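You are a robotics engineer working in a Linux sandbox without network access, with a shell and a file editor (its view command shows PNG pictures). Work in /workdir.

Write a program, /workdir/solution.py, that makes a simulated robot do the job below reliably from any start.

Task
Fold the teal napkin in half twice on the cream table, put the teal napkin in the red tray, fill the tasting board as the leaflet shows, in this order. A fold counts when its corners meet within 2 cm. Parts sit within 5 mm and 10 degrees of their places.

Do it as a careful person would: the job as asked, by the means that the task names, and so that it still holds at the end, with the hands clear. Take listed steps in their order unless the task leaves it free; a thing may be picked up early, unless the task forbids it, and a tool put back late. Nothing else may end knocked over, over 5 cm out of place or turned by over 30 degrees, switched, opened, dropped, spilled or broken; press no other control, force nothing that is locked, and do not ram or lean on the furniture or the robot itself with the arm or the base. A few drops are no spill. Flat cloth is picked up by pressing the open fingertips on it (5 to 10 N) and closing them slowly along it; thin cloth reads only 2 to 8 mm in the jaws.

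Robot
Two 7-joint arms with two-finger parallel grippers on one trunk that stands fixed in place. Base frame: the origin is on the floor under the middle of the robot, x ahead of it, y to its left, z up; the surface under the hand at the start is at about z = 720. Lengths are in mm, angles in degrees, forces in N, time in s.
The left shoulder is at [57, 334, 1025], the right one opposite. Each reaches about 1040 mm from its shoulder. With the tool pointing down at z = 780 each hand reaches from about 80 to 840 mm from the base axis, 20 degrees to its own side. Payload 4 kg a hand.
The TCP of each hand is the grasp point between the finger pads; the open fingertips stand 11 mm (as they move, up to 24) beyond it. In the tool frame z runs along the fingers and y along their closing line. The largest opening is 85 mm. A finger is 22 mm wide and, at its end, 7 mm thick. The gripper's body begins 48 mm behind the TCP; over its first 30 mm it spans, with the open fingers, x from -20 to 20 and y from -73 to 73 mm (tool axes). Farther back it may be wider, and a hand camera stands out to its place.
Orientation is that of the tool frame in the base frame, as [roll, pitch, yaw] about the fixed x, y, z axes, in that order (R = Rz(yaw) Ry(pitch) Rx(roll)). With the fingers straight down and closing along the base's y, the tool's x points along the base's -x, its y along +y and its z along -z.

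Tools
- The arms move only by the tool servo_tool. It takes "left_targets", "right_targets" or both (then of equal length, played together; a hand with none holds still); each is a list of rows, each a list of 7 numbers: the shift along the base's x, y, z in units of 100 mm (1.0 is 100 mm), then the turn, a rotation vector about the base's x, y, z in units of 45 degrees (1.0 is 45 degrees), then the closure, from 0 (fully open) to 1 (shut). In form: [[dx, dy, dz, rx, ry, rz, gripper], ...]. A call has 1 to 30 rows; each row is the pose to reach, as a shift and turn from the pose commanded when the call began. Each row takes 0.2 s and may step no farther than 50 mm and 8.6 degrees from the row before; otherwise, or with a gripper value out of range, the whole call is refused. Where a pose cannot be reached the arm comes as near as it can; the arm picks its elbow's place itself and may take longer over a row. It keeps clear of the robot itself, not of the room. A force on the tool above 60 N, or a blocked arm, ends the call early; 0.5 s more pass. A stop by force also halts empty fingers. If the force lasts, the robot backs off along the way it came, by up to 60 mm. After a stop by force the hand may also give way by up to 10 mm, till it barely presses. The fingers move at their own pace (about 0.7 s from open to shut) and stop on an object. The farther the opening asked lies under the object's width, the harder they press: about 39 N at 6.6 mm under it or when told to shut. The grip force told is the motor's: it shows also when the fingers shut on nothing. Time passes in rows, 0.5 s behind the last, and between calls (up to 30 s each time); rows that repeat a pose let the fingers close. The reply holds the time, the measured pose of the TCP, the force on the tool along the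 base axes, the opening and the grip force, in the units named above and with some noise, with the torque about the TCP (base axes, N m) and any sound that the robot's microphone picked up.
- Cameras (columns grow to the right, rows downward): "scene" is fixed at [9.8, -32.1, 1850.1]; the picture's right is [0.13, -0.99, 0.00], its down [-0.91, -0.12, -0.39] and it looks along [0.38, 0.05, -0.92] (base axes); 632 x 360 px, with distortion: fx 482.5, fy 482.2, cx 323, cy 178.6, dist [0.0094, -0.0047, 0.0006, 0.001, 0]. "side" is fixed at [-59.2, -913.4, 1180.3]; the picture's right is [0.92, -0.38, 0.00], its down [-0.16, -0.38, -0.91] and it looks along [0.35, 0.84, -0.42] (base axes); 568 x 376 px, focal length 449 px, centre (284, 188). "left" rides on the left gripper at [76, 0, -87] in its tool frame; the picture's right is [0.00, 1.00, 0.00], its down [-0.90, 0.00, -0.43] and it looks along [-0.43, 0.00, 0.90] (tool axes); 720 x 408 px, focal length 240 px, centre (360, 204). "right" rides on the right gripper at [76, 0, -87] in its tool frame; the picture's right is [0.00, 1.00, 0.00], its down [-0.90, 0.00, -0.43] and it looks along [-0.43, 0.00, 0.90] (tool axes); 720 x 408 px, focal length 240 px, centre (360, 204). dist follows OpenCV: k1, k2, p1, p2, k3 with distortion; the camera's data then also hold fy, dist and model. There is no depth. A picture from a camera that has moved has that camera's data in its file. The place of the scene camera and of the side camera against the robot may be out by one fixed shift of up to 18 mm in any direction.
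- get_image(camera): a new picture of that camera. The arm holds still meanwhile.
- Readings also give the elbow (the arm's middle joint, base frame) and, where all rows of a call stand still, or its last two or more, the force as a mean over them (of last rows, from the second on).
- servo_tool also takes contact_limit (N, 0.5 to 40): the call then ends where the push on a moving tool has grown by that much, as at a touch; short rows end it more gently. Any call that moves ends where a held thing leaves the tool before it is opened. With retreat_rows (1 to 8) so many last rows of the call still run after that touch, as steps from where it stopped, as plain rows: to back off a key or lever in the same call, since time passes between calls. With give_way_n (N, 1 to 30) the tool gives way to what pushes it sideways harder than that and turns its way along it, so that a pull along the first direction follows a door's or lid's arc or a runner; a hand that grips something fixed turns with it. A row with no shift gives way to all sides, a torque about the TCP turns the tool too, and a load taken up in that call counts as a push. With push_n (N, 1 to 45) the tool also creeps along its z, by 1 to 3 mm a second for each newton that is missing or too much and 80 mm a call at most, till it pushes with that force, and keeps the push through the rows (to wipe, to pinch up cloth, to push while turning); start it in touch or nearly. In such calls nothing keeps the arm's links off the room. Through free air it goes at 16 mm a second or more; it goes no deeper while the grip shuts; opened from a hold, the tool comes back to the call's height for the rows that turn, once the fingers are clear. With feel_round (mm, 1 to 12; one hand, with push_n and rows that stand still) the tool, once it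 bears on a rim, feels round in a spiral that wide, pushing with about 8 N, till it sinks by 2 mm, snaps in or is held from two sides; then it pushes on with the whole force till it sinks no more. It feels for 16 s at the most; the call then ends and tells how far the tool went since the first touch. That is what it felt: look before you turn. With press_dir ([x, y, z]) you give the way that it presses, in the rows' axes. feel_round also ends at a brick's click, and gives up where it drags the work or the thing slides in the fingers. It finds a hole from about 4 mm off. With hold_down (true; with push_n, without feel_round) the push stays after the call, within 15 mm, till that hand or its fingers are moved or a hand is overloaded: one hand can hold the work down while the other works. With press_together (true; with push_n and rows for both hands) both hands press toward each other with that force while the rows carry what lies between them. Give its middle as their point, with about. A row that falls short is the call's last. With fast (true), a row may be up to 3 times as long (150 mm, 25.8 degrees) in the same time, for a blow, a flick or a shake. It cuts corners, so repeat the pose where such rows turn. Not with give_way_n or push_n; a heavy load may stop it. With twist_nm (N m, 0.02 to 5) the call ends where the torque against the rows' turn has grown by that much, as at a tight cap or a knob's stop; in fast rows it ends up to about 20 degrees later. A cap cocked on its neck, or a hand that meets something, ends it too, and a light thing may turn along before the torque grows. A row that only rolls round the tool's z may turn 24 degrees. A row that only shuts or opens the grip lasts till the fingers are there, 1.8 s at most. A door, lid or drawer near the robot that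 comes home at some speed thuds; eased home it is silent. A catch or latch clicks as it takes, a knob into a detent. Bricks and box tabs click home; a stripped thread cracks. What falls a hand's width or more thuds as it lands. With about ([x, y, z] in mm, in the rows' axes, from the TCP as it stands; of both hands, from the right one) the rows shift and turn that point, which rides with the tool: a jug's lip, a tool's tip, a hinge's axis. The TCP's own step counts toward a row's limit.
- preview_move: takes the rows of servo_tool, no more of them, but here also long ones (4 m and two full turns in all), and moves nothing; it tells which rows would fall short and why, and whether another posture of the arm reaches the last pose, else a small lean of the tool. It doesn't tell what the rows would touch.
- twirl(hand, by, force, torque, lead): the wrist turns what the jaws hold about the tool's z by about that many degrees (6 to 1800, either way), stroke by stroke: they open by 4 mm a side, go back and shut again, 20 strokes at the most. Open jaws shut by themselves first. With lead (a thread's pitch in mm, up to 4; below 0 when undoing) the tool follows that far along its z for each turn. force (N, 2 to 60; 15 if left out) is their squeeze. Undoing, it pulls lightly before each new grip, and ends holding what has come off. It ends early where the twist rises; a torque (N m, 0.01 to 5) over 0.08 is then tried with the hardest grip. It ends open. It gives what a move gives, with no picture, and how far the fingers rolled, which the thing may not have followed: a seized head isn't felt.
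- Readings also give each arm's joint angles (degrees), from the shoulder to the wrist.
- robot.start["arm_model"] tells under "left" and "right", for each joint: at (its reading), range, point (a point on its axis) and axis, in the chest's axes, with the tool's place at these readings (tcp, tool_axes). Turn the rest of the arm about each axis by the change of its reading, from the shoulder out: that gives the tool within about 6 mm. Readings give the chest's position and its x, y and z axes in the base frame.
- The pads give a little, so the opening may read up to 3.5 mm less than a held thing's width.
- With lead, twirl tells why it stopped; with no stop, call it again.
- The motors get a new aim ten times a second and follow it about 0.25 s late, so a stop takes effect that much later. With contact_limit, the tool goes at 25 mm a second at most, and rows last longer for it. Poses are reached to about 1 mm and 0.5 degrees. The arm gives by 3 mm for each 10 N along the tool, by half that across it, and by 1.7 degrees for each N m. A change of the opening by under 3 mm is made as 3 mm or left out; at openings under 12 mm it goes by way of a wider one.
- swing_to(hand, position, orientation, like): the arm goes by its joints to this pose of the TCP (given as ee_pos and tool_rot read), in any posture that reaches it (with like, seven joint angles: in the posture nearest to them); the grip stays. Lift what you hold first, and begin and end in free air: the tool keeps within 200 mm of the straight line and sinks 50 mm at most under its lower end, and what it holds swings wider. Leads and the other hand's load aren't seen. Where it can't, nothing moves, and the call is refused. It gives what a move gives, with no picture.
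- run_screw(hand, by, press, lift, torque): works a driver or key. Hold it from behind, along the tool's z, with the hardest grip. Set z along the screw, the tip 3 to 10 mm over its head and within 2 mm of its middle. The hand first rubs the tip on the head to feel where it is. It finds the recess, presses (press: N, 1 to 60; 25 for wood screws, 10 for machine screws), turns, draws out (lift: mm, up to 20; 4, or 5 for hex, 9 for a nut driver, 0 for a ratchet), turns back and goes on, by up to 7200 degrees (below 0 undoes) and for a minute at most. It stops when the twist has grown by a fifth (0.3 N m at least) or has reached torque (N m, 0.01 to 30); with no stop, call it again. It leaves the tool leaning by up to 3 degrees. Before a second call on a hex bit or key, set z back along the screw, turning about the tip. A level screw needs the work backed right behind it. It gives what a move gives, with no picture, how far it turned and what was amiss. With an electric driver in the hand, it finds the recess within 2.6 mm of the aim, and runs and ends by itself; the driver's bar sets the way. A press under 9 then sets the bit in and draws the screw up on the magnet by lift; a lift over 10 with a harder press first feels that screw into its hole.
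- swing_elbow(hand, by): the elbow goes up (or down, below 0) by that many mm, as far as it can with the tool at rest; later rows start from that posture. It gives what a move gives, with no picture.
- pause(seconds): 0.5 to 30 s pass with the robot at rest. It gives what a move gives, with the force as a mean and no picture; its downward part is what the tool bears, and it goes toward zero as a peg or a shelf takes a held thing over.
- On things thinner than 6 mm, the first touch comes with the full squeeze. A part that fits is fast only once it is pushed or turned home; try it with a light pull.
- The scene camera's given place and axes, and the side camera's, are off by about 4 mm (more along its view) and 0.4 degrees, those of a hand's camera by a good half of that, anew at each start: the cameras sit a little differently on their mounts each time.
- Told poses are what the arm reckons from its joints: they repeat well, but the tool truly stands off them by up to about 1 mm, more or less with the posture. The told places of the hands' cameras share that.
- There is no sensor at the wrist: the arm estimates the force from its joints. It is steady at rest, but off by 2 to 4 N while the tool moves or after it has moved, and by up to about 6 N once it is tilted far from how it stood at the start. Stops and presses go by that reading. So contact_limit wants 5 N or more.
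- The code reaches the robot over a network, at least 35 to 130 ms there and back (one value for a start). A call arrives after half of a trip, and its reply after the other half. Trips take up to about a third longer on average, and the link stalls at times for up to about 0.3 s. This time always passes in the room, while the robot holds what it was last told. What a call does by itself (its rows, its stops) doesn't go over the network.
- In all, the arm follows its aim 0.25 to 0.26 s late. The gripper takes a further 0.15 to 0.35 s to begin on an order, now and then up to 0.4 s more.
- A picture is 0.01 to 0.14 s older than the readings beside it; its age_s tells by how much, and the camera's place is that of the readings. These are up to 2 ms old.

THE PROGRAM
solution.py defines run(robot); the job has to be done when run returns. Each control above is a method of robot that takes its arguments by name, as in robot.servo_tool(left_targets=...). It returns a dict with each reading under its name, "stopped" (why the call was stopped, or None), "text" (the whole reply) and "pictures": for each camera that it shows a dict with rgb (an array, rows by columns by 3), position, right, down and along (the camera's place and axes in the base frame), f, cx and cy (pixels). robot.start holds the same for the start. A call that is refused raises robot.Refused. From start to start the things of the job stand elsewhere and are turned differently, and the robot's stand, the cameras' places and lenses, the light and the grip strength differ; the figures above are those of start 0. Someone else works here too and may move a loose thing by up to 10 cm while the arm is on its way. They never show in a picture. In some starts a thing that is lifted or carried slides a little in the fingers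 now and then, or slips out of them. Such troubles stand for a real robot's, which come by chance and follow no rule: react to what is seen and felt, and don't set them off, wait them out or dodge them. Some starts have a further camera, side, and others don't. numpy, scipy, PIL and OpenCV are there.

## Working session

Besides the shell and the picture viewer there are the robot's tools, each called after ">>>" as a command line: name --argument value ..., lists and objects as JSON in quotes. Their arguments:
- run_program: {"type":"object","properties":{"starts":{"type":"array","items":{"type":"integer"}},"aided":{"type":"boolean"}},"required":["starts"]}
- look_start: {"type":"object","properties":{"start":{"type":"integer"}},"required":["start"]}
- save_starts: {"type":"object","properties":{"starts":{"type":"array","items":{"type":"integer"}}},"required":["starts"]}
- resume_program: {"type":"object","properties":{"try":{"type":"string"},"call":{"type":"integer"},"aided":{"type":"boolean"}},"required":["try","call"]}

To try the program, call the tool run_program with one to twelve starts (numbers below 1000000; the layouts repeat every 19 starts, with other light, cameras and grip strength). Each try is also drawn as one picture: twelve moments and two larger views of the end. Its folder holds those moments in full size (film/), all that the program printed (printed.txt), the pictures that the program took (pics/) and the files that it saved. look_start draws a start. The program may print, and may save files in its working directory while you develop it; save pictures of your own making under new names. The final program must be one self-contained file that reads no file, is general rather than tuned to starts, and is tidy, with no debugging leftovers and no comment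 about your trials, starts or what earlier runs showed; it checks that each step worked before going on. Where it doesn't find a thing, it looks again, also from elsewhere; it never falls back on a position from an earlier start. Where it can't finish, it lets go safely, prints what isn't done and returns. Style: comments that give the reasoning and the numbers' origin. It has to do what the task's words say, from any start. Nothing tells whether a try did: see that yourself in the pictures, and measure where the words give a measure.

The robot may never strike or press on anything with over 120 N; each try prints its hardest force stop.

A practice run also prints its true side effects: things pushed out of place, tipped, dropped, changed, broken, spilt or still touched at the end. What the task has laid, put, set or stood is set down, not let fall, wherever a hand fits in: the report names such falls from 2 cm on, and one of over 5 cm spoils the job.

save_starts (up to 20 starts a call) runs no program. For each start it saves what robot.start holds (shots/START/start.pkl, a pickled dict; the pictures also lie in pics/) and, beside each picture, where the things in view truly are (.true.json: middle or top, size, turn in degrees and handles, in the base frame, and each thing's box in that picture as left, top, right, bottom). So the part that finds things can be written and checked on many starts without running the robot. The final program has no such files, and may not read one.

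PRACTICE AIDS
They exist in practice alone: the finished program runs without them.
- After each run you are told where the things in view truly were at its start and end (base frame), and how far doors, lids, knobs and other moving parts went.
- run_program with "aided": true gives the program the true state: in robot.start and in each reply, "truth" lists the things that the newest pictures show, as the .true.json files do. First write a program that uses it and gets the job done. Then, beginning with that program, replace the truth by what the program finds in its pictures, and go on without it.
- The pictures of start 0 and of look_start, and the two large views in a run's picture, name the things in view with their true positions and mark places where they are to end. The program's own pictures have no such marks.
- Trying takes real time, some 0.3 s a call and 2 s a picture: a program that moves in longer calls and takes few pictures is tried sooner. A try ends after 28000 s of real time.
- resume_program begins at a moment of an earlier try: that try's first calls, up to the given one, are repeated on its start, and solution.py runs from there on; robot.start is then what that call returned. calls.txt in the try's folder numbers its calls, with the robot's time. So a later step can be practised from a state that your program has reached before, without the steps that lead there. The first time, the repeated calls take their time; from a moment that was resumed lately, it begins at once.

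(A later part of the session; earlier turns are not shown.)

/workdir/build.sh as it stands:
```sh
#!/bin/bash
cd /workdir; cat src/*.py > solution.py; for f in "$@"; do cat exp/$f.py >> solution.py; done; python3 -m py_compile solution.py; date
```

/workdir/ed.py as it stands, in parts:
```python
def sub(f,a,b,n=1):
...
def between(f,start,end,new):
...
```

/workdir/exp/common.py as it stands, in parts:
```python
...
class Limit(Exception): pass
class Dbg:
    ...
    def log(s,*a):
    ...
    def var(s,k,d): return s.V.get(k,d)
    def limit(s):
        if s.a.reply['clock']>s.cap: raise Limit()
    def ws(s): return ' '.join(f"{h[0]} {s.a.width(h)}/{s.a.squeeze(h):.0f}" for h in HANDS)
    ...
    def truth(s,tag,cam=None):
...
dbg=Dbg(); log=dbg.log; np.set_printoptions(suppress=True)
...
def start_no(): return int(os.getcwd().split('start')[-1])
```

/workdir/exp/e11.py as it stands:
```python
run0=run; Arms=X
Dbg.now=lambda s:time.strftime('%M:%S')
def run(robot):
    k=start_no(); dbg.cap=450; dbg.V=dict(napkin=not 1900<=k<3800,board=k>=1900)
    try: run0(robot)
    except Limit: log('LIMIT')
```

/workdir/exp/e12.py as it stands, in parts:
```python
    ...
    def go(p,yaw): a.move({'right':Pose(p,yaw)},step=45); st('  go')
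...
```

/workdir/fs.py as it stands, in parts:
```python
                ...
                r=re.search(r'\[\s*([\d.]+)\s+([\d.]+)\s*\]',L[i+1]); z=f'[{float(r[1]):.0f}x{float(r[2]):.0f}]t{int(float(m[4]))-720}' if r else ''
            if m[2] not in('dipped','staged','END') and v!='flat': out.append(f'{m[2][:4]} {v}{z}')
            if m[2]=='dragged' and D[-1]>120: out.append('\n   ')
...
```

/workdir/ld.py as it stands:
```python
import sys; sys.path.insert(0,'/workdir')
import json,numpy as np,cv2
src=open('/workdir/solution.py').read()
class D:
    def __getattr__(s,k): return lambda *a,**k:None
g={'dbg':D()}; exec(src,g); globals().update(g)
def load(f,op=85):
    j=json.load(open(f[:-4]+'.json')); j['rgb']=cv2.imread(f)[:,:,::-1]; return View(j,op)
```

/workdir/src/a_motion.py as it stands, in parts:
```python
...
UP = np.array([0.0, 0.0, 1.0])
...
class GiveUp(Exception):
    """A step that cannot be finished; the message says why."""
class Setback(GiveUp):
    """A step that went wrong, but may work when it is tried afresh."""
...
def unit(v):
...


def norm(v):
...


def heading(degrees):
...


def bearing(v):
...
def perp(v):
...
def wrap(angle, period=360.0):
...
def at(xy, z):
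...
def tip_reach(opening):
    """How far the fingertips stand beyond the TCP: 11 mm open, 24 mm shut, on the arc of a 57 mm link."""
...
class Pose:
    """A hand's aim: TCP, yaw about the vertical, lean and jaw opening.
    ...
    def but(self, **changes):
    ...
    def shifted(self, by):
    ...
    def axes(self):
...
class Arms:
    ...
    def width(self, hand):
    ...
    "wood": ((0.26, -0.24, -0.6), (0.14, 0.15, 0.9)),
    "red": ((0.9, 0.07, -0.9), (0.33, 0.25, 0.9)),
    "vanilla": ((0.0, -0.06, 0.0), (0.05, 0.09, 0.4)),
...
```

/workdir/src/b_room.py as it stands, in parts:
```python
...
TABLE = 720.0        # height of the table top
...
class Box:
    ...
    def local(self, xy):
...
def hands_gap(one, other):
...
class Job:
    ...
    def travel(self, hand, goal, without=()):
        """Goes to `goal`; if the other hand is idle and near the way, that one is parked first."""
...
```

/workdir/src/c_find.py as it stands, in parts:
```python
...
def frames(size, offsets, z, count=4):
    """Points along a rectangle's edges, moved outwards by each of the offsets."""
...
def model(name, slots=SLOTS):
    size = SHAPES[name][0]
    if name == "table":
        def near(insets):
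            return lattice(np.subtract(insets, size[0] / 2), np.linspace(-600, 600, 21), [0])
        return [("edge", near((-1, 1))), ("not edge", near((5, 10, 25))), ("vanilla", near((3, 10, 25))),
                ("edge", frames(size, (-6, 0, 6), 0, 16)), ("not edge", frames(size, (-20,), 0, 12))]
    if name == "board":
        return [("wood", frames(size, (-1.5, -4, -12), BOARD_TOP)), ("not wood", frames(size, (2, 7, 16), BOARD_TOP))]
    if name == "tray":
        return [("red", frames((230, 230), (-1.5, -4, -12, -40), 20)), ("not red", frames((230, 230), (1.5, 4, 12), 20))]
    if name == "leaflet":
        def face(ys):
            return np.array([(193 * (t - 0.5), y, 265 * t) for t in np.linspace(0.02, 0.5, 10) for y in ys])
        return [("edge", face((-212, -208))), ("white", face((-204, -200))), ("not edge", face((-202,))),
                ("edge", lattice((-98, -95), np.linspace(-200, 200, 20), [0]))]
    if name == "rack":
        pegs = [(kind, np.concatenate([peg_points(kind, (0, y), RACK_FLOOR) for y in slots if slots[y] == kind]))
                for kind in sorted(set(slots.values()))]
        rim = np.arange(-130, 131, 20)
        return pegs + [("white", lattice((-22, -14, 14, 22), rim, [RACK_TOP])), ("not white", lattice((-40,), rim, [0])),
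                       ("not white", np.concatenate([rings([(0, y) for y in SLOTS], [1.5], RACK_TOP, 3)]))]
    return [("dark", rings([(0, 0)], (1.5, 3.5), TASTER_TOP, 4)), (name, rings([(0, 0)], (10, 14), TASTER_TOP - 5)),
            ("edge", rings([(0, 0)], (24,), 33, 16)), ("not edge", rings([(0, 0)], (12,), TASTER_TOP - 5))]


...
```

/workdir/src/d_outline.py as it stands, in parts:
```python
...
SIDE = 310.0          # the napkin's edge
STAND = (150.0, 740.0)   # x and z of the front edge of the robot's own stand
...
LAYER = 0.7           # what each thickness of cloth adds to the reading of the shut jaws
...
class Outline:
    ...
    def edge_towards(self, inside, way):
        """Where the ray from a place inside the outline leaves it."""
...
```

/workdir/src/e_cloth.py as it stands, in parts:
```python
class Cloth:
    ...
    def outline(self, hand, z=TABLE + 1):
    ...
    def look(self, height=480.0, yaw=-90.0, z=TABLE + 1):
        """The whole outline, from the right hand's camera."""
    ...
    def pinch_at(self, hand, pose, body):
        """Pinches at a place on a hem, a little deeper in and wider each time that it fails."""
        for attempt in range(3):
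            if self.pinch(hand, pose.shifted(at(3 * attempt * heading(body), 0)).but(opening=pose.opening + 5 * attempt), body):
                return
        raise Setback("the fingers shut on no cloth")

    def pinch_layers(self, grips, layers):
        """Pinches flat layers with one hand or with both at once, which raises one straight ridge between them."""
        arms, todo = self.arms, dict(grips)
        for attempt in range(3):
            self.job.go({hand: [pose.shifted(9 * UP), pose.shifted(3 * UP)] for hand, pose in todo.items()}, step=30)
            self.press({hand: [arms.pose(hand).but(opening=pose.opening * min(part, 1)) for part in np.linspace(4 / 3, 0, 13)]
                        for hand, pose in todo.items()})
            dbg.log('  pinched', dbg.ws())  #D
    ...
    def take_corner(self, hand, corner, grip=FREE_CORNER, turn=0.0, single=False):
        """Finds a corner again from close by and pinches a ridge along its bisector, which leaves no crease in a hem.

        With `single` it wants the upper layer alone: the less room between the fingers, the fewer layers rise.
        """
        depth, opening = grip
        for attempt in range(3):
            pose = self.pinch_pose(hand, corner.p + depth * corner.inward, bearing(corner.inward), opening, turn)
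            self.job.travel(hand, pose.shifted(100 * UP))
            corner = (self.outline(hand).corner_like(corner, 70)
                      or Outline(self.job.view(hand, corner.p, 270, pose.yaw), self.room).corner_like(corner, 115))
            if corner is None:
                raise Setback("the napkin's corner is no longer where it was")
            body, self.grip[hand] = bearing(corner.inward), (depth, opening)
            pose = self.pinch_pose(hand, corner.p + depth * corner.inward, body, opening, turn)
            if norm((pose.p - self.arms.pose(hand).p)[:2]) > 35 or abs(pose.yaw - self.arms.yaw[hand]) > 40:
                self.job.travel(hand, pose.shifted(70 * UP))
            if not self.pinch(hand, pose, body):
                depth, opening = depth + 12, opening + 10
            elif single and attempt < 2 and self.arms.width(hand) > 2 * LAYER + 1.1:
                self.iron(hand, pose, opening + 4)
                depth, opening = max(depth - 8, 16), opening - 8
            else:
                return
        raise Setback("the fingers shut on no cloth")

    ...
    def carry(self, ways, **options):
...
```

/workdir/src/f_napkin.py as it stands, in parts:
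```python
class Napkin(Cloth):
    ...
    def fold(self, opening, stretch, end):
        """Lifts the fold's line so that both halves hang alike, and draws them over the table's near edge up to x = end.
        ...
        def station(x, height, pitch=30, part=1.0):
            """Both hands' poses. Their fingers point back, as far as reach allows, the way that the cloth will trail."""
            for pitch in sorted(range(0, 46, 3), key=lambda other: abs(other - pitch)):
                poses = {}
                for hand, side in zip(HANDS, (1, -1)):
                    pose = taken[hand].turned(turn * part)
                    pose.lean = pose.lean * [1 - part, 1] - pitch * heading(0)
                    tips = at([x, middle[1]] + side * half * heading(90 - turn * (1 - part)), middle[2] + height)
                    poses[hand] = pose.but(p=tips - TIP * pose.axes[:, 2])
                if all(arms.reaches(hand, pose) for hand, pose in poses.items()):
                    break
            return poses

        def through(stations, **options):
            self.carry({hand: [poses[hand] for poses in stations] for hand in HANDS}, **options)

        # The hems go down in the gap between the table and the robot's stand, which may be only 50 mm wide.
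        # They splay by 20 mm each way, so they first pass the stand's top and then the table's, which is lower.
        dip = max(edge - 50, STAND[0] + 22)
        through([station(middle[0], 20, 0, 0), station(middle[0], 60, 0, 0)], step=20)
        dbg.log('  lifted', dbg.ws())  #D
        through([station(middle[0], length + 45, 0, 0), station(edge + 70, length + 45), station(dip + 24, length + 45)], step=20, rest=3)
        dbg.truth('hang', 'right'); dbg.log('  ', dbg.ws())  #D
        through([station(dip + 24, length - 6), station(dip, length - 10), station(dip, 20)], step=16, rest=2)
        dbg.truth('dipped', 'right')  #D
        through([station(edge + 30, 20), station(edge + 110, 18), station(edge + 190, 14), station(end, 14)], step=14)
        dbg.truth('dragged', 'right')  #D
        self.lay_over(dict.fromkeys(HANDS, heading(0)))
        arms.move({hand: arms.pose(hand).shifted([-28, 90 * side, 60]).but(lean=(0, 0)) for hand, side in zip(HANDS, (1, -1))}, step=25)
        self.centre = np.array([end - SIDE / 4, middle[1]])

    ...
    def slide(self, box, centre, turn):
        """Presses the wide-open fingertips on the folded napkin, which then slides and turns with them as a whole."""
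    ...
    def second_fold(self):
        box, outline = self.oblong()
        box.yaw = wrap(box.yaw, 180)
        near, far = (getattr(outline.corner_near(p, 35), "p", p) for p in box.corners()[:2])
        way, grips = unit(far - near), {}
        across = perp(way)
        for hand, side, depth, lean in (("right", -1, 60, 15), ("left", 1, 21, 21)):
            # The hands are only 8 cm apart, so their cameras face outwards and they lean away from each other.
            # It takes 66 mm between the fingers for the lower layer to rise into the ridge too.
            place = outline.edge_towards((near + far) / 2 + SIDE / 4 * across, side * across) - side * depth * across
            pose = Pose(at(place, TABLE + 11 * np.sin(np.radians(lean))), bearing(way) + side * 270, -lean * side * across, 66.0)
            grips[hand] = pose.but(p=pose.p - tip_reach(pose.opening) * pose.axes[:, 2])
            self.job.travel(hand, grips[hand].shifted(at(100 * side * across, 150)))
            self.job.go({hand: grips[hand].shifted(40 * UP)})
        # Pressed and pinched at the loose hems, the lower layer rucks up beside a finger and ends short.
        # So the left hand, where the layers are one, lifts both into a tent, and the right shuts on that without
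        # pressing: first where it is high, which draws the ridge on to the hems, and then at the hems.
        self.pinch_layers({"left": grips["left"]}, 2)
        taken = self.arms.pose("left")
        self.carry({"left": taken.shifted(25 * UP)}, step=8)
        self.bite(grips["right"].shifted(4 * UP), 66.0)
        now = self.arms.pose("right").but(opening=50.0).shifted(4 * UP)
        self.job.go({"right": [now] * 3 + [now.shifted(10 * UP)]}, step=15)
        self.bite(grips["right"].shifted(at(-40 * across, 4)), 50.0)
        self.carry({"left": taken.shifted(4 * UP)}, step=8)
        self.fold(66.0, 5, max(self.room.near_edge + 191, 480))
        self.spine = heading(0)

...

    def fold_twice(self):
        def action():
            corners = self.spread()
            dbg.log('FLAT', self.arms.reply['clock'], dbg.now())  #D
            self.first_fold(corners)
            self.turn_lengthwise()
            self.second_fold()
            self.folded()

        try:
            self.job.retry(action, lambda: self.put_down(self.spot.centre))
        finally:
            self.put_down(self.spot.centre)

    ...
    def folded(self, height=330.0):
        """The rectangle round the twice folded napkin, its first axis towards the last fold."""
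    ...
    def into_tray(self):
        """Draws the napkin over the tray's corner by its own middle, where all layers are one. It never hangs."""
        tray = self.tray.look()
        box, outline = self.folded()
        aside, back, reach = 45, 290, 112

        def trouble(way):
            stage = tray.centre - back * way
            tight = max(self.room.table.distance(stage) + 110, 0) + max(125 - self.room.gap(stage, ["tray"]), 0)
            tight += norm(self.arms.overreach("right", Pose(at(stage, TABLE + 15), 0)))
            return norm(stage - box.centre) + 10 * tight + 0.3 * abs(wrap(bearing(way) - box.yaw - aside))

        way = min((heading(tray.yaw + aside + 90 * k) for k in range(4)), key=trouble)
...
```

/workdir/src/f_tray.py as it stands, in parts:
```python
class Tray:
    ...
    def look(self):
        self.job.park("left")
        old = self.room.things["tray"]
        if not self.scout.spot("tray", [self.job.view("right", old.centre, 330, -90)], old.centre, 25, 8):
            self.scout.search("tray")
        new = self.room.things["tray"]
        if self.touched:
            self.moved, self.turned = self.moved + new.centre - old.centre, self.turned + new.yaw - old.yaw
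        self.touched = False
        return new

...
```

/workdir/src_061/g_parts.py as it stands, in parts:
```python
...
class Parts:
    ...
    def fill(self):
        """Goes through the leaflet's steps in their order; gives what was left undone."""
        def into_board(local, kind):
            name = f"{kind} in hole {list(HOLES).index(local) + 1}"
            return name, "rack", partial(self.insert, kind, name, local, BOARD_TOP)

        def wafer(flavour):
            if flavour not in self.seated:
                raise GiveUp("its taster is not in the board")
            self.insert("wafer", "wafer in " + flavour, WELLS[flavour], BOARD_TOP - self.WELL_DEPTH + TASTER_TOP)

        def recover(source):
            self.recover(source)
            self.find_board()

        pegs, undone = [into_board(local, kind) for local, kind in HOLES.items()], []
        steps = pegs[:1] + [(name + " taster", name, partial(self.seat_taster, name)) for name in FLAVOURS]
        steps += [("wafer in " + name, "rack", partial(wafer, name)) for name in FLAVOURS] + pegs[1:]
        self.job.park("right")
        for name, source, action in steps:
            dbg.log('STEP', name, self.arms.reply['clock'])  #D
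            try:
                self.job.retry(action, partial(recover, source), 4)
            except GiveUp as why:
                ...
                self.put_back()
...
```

```bash
cd /workdir && python3 - <<'E'
from ed import *
sub('src/a_motion.py','"red": ((0.9, 0.07, -0.9), (0.33, 0.25, 0.9))','"red": ((0.9, 0.07, -1.1), (0.42, 0.25, 1.4))')
sub('src/c_find.py','''[("red", frames((230, 230), (-1.5, -4, -12, -40), 20)), ("not red", frames((230, 230), (1.5, 4, 12), 20))]''','''[("red", frames((228, 228), (-1.5, -4, -12, -40), 20, 8)), ("not red", frames((228, 228), (1.5, 4, 12), 20, 8))]''')
sub('src/f_tray.py','old.centre, 330, -90)','old.centre, 370, -90)')
E
python3 ss.py 063; python3 ss.py 057
```

```text
88 
  77 look(0.21)[116 72 154 152] R34:1.9 fan(0.43)x407/79 L46:1.5 hem tent(0.58)x382/87 L46:1.9 flat False -1.0 trailed[299 283 314 291] 
  232 look(0.96)[296 299 312 301] pulled[312 312 314 307] 
  263 look(1.00)[310 312 310 302] FLAT262
89 
  96 look(0.28)[109 100 157 184] R34:2.0 fan(0.61)x448/61 L46:2.0 hem tent(0.59)x409/136 L46:1.6 flat False -1.0 trailed[306 274 314 306] 
  212 look(0.98)[303 303 313 302] pulled[309 312 314 314] 
  246 look(0.98)[306 310 306 304] FLAT246
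90 
  76 look(0.21)[106 112 176 139] R34:2.0 fan(0.32)x354/130 L34:1.7 tip tent(0.60)x429/159 L46:2.0 flat False -1.0 trailed[300 285 310 292] 
  195 look(0.99)[310 307 306 292] pulled[312 312 309 311] 
  229 look(0.99)[311 312 303 300] FLAT228
91 
  95 look(0.19)[119 76 131 144] R34:2.0 fan(0.45)x441/112 L46:2.0 hem tent(0.58)x406/132 L46:2.0 flat False -1.0 trailed[297 293 311 287] 
  216 look(0.98)[303 303 308 295] pulled[311 314 312 307] 
  256 look(0.98)[307 311 303 300] pulled[312 314 312 307] 
  284 look(1.01)[311 308 309 307] FLAT283
92 
  68 look(0.24)[127 93 202 162] R34:2.0 fan(0.50)x434/57 L46:2.0 hem tent(0.61)x417/129 L46:2.0 flat False -1.0 trailed[297 292 314 296] 
  196 look(0.98)[302 300 312 303] pulled[309 312 312 313] 
  229 look(0.96)[306 309 301 301] pulled[312 313 313 311] 
  257 look(1.01)[311 308 309 312] FLAT256
93 
  91 look(0.22)[107 84 181 181] R34:1.7 fan(0.36)x396/85 L34:2.0 tip tent(0.45)x402/188 L46:1.7 flat False -1.0 trailed[293 146 299 282] 
  220 look(0.74)[297 146 312 275] R46:2.0 L46:1.7 flat True 1.0 trailed[313 292 291 295] 
  285 look(0.98)[310 291 295 310] pulled[313 306 304 316] 
  313 look(1.00)[311 305 297 308] FLAT312
94 
  77 look(0.22)[112 86 129 130] R34:2.1 fan(0.57)x444/40 L46:2.1 hem tent(0.57)x365/130 L46:2.1 flat False -1.0 trailed[294 281 314 298] 
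  209 look(0.97)[301 305 313 305] pulled[309 314 314 312] 
  251 look(0.97)[306 310 306 301] pulled[312 314 316 311] 
  277 look(1.00)[311 309 312 311] FLAT277
95 
  79 look(0.19)[130 55 119 149] R34:1.9 fan(0.41)x445/53 L34:1.5 tip tent(0.49)x435/10 L46:2.3 flat False -1.0 trailed[296 254 253 267] 
  205 look(0.49)[293 293 267 266] R34:1.9 fan(0.44)x425/41 L34:2.3 tip tent(0.45)x437/16 L46:2.7 L38:1.9 flat False -1.0 trailed[287 289 286 282] 
  361 look(0.86)[303 290 284 293] R46:1.9 L46:1.9 flat True 1.0 trailed[294 268 314 299] 
  433 look(0.97)[292 299 310 307] FLAT432
96 
  116 look(0.18)[111 71 132 129] R34:1.4 fan(0.34)x390/132 L46:2.2 hem !the arm fell short of its aim 
  212 look(0.25)[75 300 38 286] R34:2.2 fan(0.40)x383/70 L34:2.2 tip tent(0.55)x420/73 L46:2.2 flat False -1.0 trailed[286 298 268 308] 
  333 look(0.96)[304 294 294 306] 
  347 look(0.96)[304 294 297 311] 
  360 look(0.96)[304 294 298 311] R46:2.2 L46:1.4 flat True 1.0 trailed[303 313 291 286] 
  432 look(0.97)[304 309 298 288] 
  444 look(0.97)[304 309 303 294] FLAT444
97 
  102 look(0.20)[124 72 174 150] R34:2.0 fan(0.57)x429/53 L46:2.0 hem tent(0.62)x325/124 L46:2.0 flat False -1.0 trailed[293 281 315 280] 
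  237 look(0.93)[296 298 314 296] pulled[309 311 312 308] 
  273 look(0.96)[306 311 306 303] pulled[312 314 314 309] 
  301 look(0.97)[310 308 311 310] FLAT301
98 
  104 look(0.24)[108 99 202 151] R34:2.0 fan(0.38)x367/175 L46:2.4 hem tent(0.49)x388/213 !no second corner shows 
  188 look(0.52)[218 314 102 309] R34:1.6 fan(0.40)x375/46 L34:1.6 tip tent(0.39)x388/29 !no second corner shows 
  281 look(0.40)[248 272 261 276] R34:2.4 fan(0.32)x416/57 L34:3.6 tip tent(0.46)x426/14 L46:2.4 flat False -1.0 trailed[268 280 290 274] 
  424 look(0.47)[275 302 304 281] R34:2.8 fan(0.46)x419/19 L34:2.0 tip tent(0.37)x434/13 L46:2.0 flat False -1.0 trailed[312 290 278 277] 
  540 look(0.89)[310 299 283 297] !
99 
  69 look(0.24)[103 98 167 136] R34:1.9 fan(0.46)x402/55 L46:1.9 hem tent(0.54)x387/70 L46:1.9 flat False -1.0 trailed[299 292 315 296] 
  190 look(0.98)[299 306 314 298] pulled[307 315 315 315] 
  224 look(0.99)[305 312 306 305] FLAT223
76 
  71 look(0.20)[131 55 121 148] R34:1.5 fan(0.48)x440/49 L46:2.0 hem tent(0.55)x403/97 R46:2.0 !the napkin's corner is no longer where it  
  171 look(0.58)[288 291 196 292] R34:1.5 fan(0.31)x394/18 L46:1.5 hem tent(0.31)x417/21 !no second corner shows 
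  254 look(0.30)[122 300 308 112] R34:1.5 fan(0.46)x443/32 L34:1.5 tip tent(0.49)x444/21 !.0 ['left hand out of reach, approached as !the arm fell short of its aim !.1 ['left hand out of reach, approached as 
  354 look(0.48)[297 287 305 302] R34:2.0 fan(0.35)x432/74 L34:2.0 tip tent(0.47)x436/8 !.2 ['left hand out of reach, approached as !the arm fell short of its aim 
  441 look(0.48)[302 284 286 309] R34:0.0 R44:2.0 fan(0.50)x72/402 L46:2.0 hem tent(0.51)x65/375 L46:2.0 flat False -1.0 trailed[286 313 279 299] 
  559 look(0.96)[308 310 294 301] !
77 
  104 look(0.19)[110 71 131 129] R34:2.0 fan(0.54)x430/82 L46:2.0 hem tent(0.62)x406/114 L46:2.0 flat False -1.0 trailed[295 289 299 282] 
  223 look(0.97)[307 300 297 294] pulled[311 313 289 296] 
  259 look(0.94)[306 309 289 292] pulled[315 315 314 309] 
  295 look(1.01)[316 310 306 309] FLAT295
78 
  94 look(0.20)[124 72 174 150] R34:2.1 fan(0.46)x401/88 L46:0.0 L51:0.5 L56:0.7 !the fingers shut on no cloth 
  186 look(0.45)[233 192 161 305] R34:2.1 fan(0.32)x440/123 L34:2.1 tip tent(0.43)x436/114 L46:2.1 flat False -1.0 trailed[285 301 305 313] 
  319 look(0.97)[301 290 309 311] pulled[316 308 311 315] 
  349 look(1.00)[312 307 303 308] FLAT348
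79 
  104 look(0.25)[108 99 202 151] R34:1.9 fan(0.28)x341/133 !the first grip was not on a corner 
  168 look(0.25)[173 187 58 293] R34:1.6 fan(0.31)x327/137 L34:2.9 tip tent(0.45)x326/12 L46:1.6 flat False -1.0 !the arm fell short of its aim 
  293 look(0.92)[306 296 295 302] !the arm fell short of its aim 
  311 look(0.92)[306 296 299 302] !vo_tool stopped in row 1 (right hand): the !stopped in row 1 (right hand): the force o 
  324 look(0.93)[307 300 296 304] !the arm fell short of its aim 
  348 look(0.95)[305 307 311 295] pulled[313 310 295 279] 
  399 look(0.92)[310 302 297 276] !the arm fell short of its aim 
  421 look(0.92)[306 305 303 272] !the arm fell short of its aim 
  444 look(0.90)[305 302 301 267] R46:1.9 !.4 ['left hand out of reach, approached as !the arm fell short of its aim !.9 ['left hand out of reach, approached as 
  486 look(0.89)[300 304 301 270] !
80 
  77 look(0.23)[103 98 167 136] R34:1.6 fan(0.47)x435/74 L46:2.0 hem tent(0.61)x414/99 R46:2.0 L46:2.0 flat True -1.0 trailed[289 287 304 316] 
  208 look(0.97)[298 293 306 314] pulled[315 313 312 317] 
  236 look(1.02)[314 312 306 312] FLAT235
81 
  100 look(0.22)[89 100 182 166] R34:2.0 fan(0.54)x420/34 L34:2.4 tip tent(0.49)x438/17 L46:2.0 flat False -1.0 trailed[297 290 294 224] 
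  235 look(0.92)[298 304 294 238] R46:2.0 L46:1.2 flat True 1.0 !vo_tool stopped in row 29 (left hand): the !stopped in row 29 (left hand): the held th 
  293 look(0.15)[55 51 113 114] R34:1.6 fan(0.37)x206/72 !the first grip was not on a corner 
  344 look(0.29)[151 142 77 182] R34:1.6 fan(0.30)x390/40 L34:2.0 tip tent(0.39)x403/26 !no second corner shows 
  438 look(0.40)[290 262 267 285] R34:2.0 fan(0.38)x421/33 L34:28.8 tip !vo_tool stopped in row 11 (left hand): the !stopped in row 11 (left hand): the held th 
  520 look(0.16)[92 51 51 73] !
82 !vo_tool stopped in row 8 (left hand): the  !6 ['heard: thud[[311.0, 151.0, 1311.0], [6 !stopped in row 8 (left hand): the held thi 
  119 look(0.22)[107 85 114 173] R34:1.9 fan(0.56)x437/78 L46:1.9 hem tent(0.63)x419/129 L46:1.9 flat False -1.0 trailed[293 253 314 293] 
  244 look(0.96)[297 249 311 298] R46:1.9 L46:1.9 flat True 1.0 trailed[312 307 276 282] 
  330 look(1.00)[308 307 297 298] FLAT329
83 
  68 look(0.19)[114 78 137 147] R34:2.0 fan(0.53)x437/109 L46:2.0 hem tent(0.58)x420/89 L46:2.0 flat False -1.0 trailed[297 292 309 289] 
  198 look(0.96)[295 303 308 296] pulled[308 311 310 308] 
  239 look(0.96)[306 306 301 298] pulled[312 315 309 306] 
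  267 look(1.00)[312 308 306 307] FLAT266
84 
  101 look(0.23)[108 75 150 140] R34:1.9 fan(0.38)x392/70 L34:1.9 tip tent(0.54)x422/33 L46:1.9 flat False -1.0 trailed[298 284 267 273] 
  237 look(0.56)[300 304 278 276] R46:2.4 L46:1.9 flat True 1.0 !.4 ['left hand out of reach, approached as !the arm fell short of its aim !.1 ['left hand out of reach, approached as 
  310 look(0.50)[89 278 128 259] R34:0.0 R44:1.9 fan(0.60)x19/412 L46:1.9 hem tent(0.59)x104/398 R46:2.4 L46:2.9 flat True -1.0 trailed[303 283 279 302] 
  502 look(0.93)[303 278 297 308] !
85 
  99 look(0.23)[122 62 144 165] R34:2.1 fan(0.49)x415/64 L34:2.1 tip tent(0.47)x438/2 L46:2.1 flat False -1.0 trailed[294 288 316 297] 
  241 look(0.96)[302 310 314 293] pulled[314 318 316 312] 
  275 look(1.01)[311 317 312 306] FLAT275
86 
  68 look(0.23)[109 134 177 163] R34:1.9 fan(0.45)x418/65 !no hand can get at the napkin there 
  118 look(0.45)[299 139 187 242] R34:1.9 fan(0.34)x415/57 L34:2.4 tip tent(0.49)x417/29 L46:1.9 flat False -1.0 trailed[314 305 290 280] 
  242 look(0.98)[313 305 291 290] pulled[312 313 301 303] 
  288 look(1.01)[308 305 299 304] pulled[313 310 300 307] 
  324 look(0.98)[309 308 298 300] FLAT324
87 
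  76 look(0.20)[103 81 129 124] R34:2.1 fan(0.51)x443/79 L46:2.1 hem tent(0.62)x411/138 L46:2.1 flat False -1.0 trailed[299 278 312 301] 
  196 look(1.00)[303 310 310 299] pulled[310 315 314 309] 
  230 look(1.01)[308 313 305 301] FLAT230
```

```bash
cd /workdir && python3 - <<'E'
from ld import *
def P(side,y,lean,op,z=0):
    p=Pose(at((450,y),TABLE+z+11*np.sin(np.radians(lean))),side*270,-lean*side*np.array([0,1.]),op); p.p-=tip_reach(op)*p.axes[:,2]; return p
for dl,ll,dr,lr,lift in ((21,21,17,0,0),(21,21,60,15,0),(21,21,60,15,25),(21,21,17,0,25),(21,21,78,21,30),(21,21,78,24,30),(21,21,85,27,30),(21,21,90,30,30),(21,21,48,12,30),(21,21,48,9,30),(21,24,60,12,25),(21,30,60,6,25)):
    print(dl,ll,dr,lr,lift,round(hands_gap(P(1,155-dl,ll,0 if lift else 66,lift),P(-1,dr,lr,66,0)),1))
E
```

```text
21 21 17 0 0 18.4
21 21 60 15 0 16.8
21 21 60 15 25 26.6
21 21 17 0 25 32.6
21 21 78 21 30 27.7
21 21 78 24 30 35.5
21 21 85 27 30 37.2
21 21 90 30 30 40.8
21 21 48 12 30 32.4
21 21 48 9 30 26.0
21 24 60 12 25 27.5
21 30 60 6 25 28.2
```

```bash
cd /workdir && cp -r src src_063 && python3 - <<'E'
from ed import *
f='src/f_napkin.py'
sub(f,'''middle[2] + height)''','''TABLE + 2 + height)''')
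between(f,'        # The hems go down in the gap','        dbg.truth(\'dipped\'','''        # The hems go down in the gap between the table and the robot's stand, which may be only 50 mm wide, and they
        # splay by 20 mm each way. So they pass the stand's top on the table's side, and the table's on the stand's side.
        dip = max(edge - 45, (edge + STAND[0]) / 2 + 12)
        through([station(middle[0], 30, 0, 0), station(middle[0], 60, 0, 0)], step=20)
        dbg.log('  lifted', dbg.ws())  #D
        through([station(middle[0], length + 45, 0, 0), station(edge + 70, length + 45), station(dip + 15, length + 45)], step=20, rest=3)
        dbg.truth('hang', 'right'); dbg.log('  ', dbg.ws())  #D
        through([station(dip + x, length + z) for x, z in ((15, 8), (-25, 6), (-25, -12), (0, -20))], step=10)
        through([station(dip, 20)], step=16, rest=2)
''')
between(f,'        way, grips = unit(far - near), {}','    def fold_twice','''        way = unit(far - near)
        across, middle = perp(way), (near + far) / 2 + SIDE / 4 * perp(way)

        def grip(side, depth, lean, height, opening):
            """The hands work close together, so their cameras face outwards and they lean away from each other."""
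            place = outline.edge_towards(middle, side * across) - side * depth * across
            pose = Pose(at(place, TABLE + height + 11 * np.sin(np.radians(lean))), bearing(way) + side * 270, -lean * side * across, opening)
            return pose.but(p=pose.p - tip_reach(opening) * pose.axes[:, 2])

        left, bites = grip(1, 21, 21, 0, 66.0), [grip(-1, *b) for b in dbg.var('bites', 0)]
        for hand, pose, side in (("right", bites[0], -1), ("left", left, 1)):
            self.job.travel(hand, pose.shifted(at(100 * side * across, 150)))
            self.job.go({hand: pose.shifted(at(25 * (side < 0) * side * across, 40))})
        self.pinch_layers({"left": left}, 2)
        self.carry({"left": self.arms.pose("left").shifted(dbg.var('lift', 25) * UP)}, step=8)
        dbg.truth('stage', 'right')  #D
        for k, (pose, b) in enumerate(zip(bites, dbg.var('bites', 0))):
            if k:
                now = self.arms.pose("right")
                if not dbg.var('bites', 0)[k - 1][2]:
                    self.job.go({"right": now.shifted(8 * UP)})
                    now = self.arms.pose("right")
                self.job.go({"right": now.but(opening=pose.opening)}, rest=3)
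            else:
                self.job.go({"right": pose.shifted(40 * UP)})
            if b[2]:
                self.bite(pose)
            else:
                self.pinch_layers({"right": pose}, 2)
            dbg.truth('stage', 'right')  #D
        self.fold(66.0, 5, max(self.room.near_edge + 191, 480))
        self.spine = heading(0)

    def bite(self, pose):
        """Shuts the right hand slowly on a standing ridge, with the fingertips staying where they are in `pose`."""
        way = [pose.but(opening=o, p=pose.p - (tip_reach(o) - tip_reach(pose.opening)) * pose.axes[:, 2]) for o in np.linspace(pose.opening, 0, 7)]
        self.job.go({"right": pose}, step=12)
        dbg.truth('open', 'right')  #D
        self.job.go({"right": way}, rest=2)
        dbg.log('  pinched', dbg.ws())  #D
        if self.arms.width("right") < 2 * LAYER + 0.1:
            raise Setback("the fingers do not get all layers of the napkin")

''')
sub(f,"aside, back, reach = 45, 290, 112","aside, back, reach = 45, 318, 112")
between(f,'''        box, outline = self.folded()
        if np.abs(tray.local''',None,'''        for attempt in range(3):
            tray, (box, outline) = self.tray.look(), self.folded()
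            if np.abs(tray.local(box.centre)).max() > 60:
                raise Setback("the napkin was left behind")
            if np.abs(tray.local(outline.points)).max() < 110:
                return
            if attempt < 2:
                dbg.log('  nudge', tray.local(box.centre).round(), round(wrap(tray.yaw - box.yaw, 90)))  #D
                self.tray.touched = True
                self.slide(box, tray.centre, wrap(tray.yaw - box.yaw, 90))
        raise GiveUp("the napkin lies on the tray's rim")
''')
sub('src/e_cloth.py','2 * LAYER + 1.1:','2 * LAYER + 0.85:')
sub('src/g_parts.py',"            dbg.log('STEP', name, self.arms.reply['clock'])  #D\n","            dbg.log('STEP', name, self.arms.reply['clock']); dbg.limit(dbg.cap2)  #D\n")
sub('exp/common.py',"    def limit(s):\n        if s.a.reply['clock']>s.cap: raise Limit()","    cap2=1e9\n    def limit(s,cap=None):\n        if s.a.reply['clock']>(cap or s.cap): raise Limit()")
open('exp/e12.py','w').write('''run0=run; Arms=X
Dbg.now=lambda s:time.strftime('%M:%S')
def run(robot):
    k=start_no(); dbg.cap=430; dbg.cap2=640; dbg.V=dict(napkin=not 1900<=k<3800,board=k>=1900)
    dbg.V.update([dict(lift=25,bites=[(60,12,0,66.),(19,0,12,46.)]),dict(lift=25,bites=[(60,15,4,66.),(19,0,10,46.)]),dict(lift=30,bites=[(85,24,10,54.),(52,9,10,46.),(19,0,10,46.)])][k%3]); log('V',dbg.V)
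    try: run0(robot)
    except Limit: log('LIMIT')
''')
sub('fs.py',"if m[2] not in('dipped','staged','END')","if m[2] in('stage','open'): z='L%.0f/%.0f'%tuple(d for d in (np.linalg.norm(o[a]-o[(a+1)%4]) for a in range(4)) if d>120)\n            if m[2] not in('dipped','staged','END')")
E
./build.sh common e12; python3 m1.py 3800 3801 3802 3803 3805 3809 2>&1 | cut -c1-220
```

```text
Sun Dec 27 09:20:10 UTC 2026
start 3800
    REACH left 733 lay_over<fold<first_fold<action<retry
    HANDS 4 bite<second_fold<action<retry
    HANDS 4 second_fold<action<retry<fold_twice
The job is done.
   edge 200 tray [ 384. -403.] 6 cleared [ 384. -543.]
   ['spot [ 450. -155.]']
start 3801
    HANDS -0 second_fold<action<retry<fold_twice
    HANDS -1 pinch_layers<second_fold<action<retry
    HANDS 5 bite<second_fold<action<retry
   edge 350 tray [ 736. -493.] -39 cleared [ 566. -593.]
   ['spot [ 525. -175.]']
start 3802
    REACH left 732 lay_over<fold<first_fold<action<retry
The job is done.
   edge 350 tray [ 677. -361.] 10 cleared [ 567. -461.]
   ['spot [525. -65.]']
start 3803
    HANDS 4 bite<second_fold<action<retry
    HANDS 4 second_fold<action<retry<fold_twice
The job is done.
   edge 200 tray [ 440. -415.] -14 cleared [ 440. -545.]
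   ['spot [ 450. -145.]']
start 3805
The job is done.
   edge 250 tray [ 421. -356.] 13 cleared [ 421. -466.]
   ['spot [450. -70.]']
start 3809
    ROOM left -2 travel<over<stand
    REACH left 731 lay_over<fold<first_fold<action<retry
    HANDS 4 bite<second_fold<action<retry
    HANDS 4 second_fold<action<retry<fold_twice
The job is done.
   edge 350 tray [ 573. -335.] -31 cleared [ 563. -475.]
   ['spot [525. -70.]']
```

```bash
cd /workdir && sed -i 's/(60,12,0,66.)/(60,16,0,66.)/; s/(85,24,10,54.),(52,9,10,46.),(19,0,10,46.)/(85,27,10,54.),(52,14,10,46.),(19,2,10,46.)/; s/(19,0,/(19,2,/g' exp/e12.py && ./build.sh common e12; grep -n "HANDS" mock.py | head; python3 m1.py 3800 3801 3802 2>&1 | cut -c1-220
```

```text
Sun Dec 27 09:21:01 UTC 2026
33:                for h in S.HANDS:
36:                if g<6: s.note(f'HANDS {g:.0f}')
50:        if camera not in S.HANDS: return {'pictures':{camera:s.start['pictures']['scene']}}
start 3800
    REACH left 733 lay_over<fold<first_fold<action<retry
The job is done.
   edge 200 tray [ 384. -403.] 6 cleared [ 384. -543.]
   ['spot [ 450. -155.]']
start 3801
   edge 350 tray [ 736. -493.] -39 cleared [ 566. -593.]
   ['spot [ 525. -175.]']
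start 3802
    REACH left 732 lay_over<fold<first_fold<action<retry
The job is done.
   edge 350 tray [ 677. -361.] 10 cleared [ 567. -461.]
   ['spot [525. -65.]']
```

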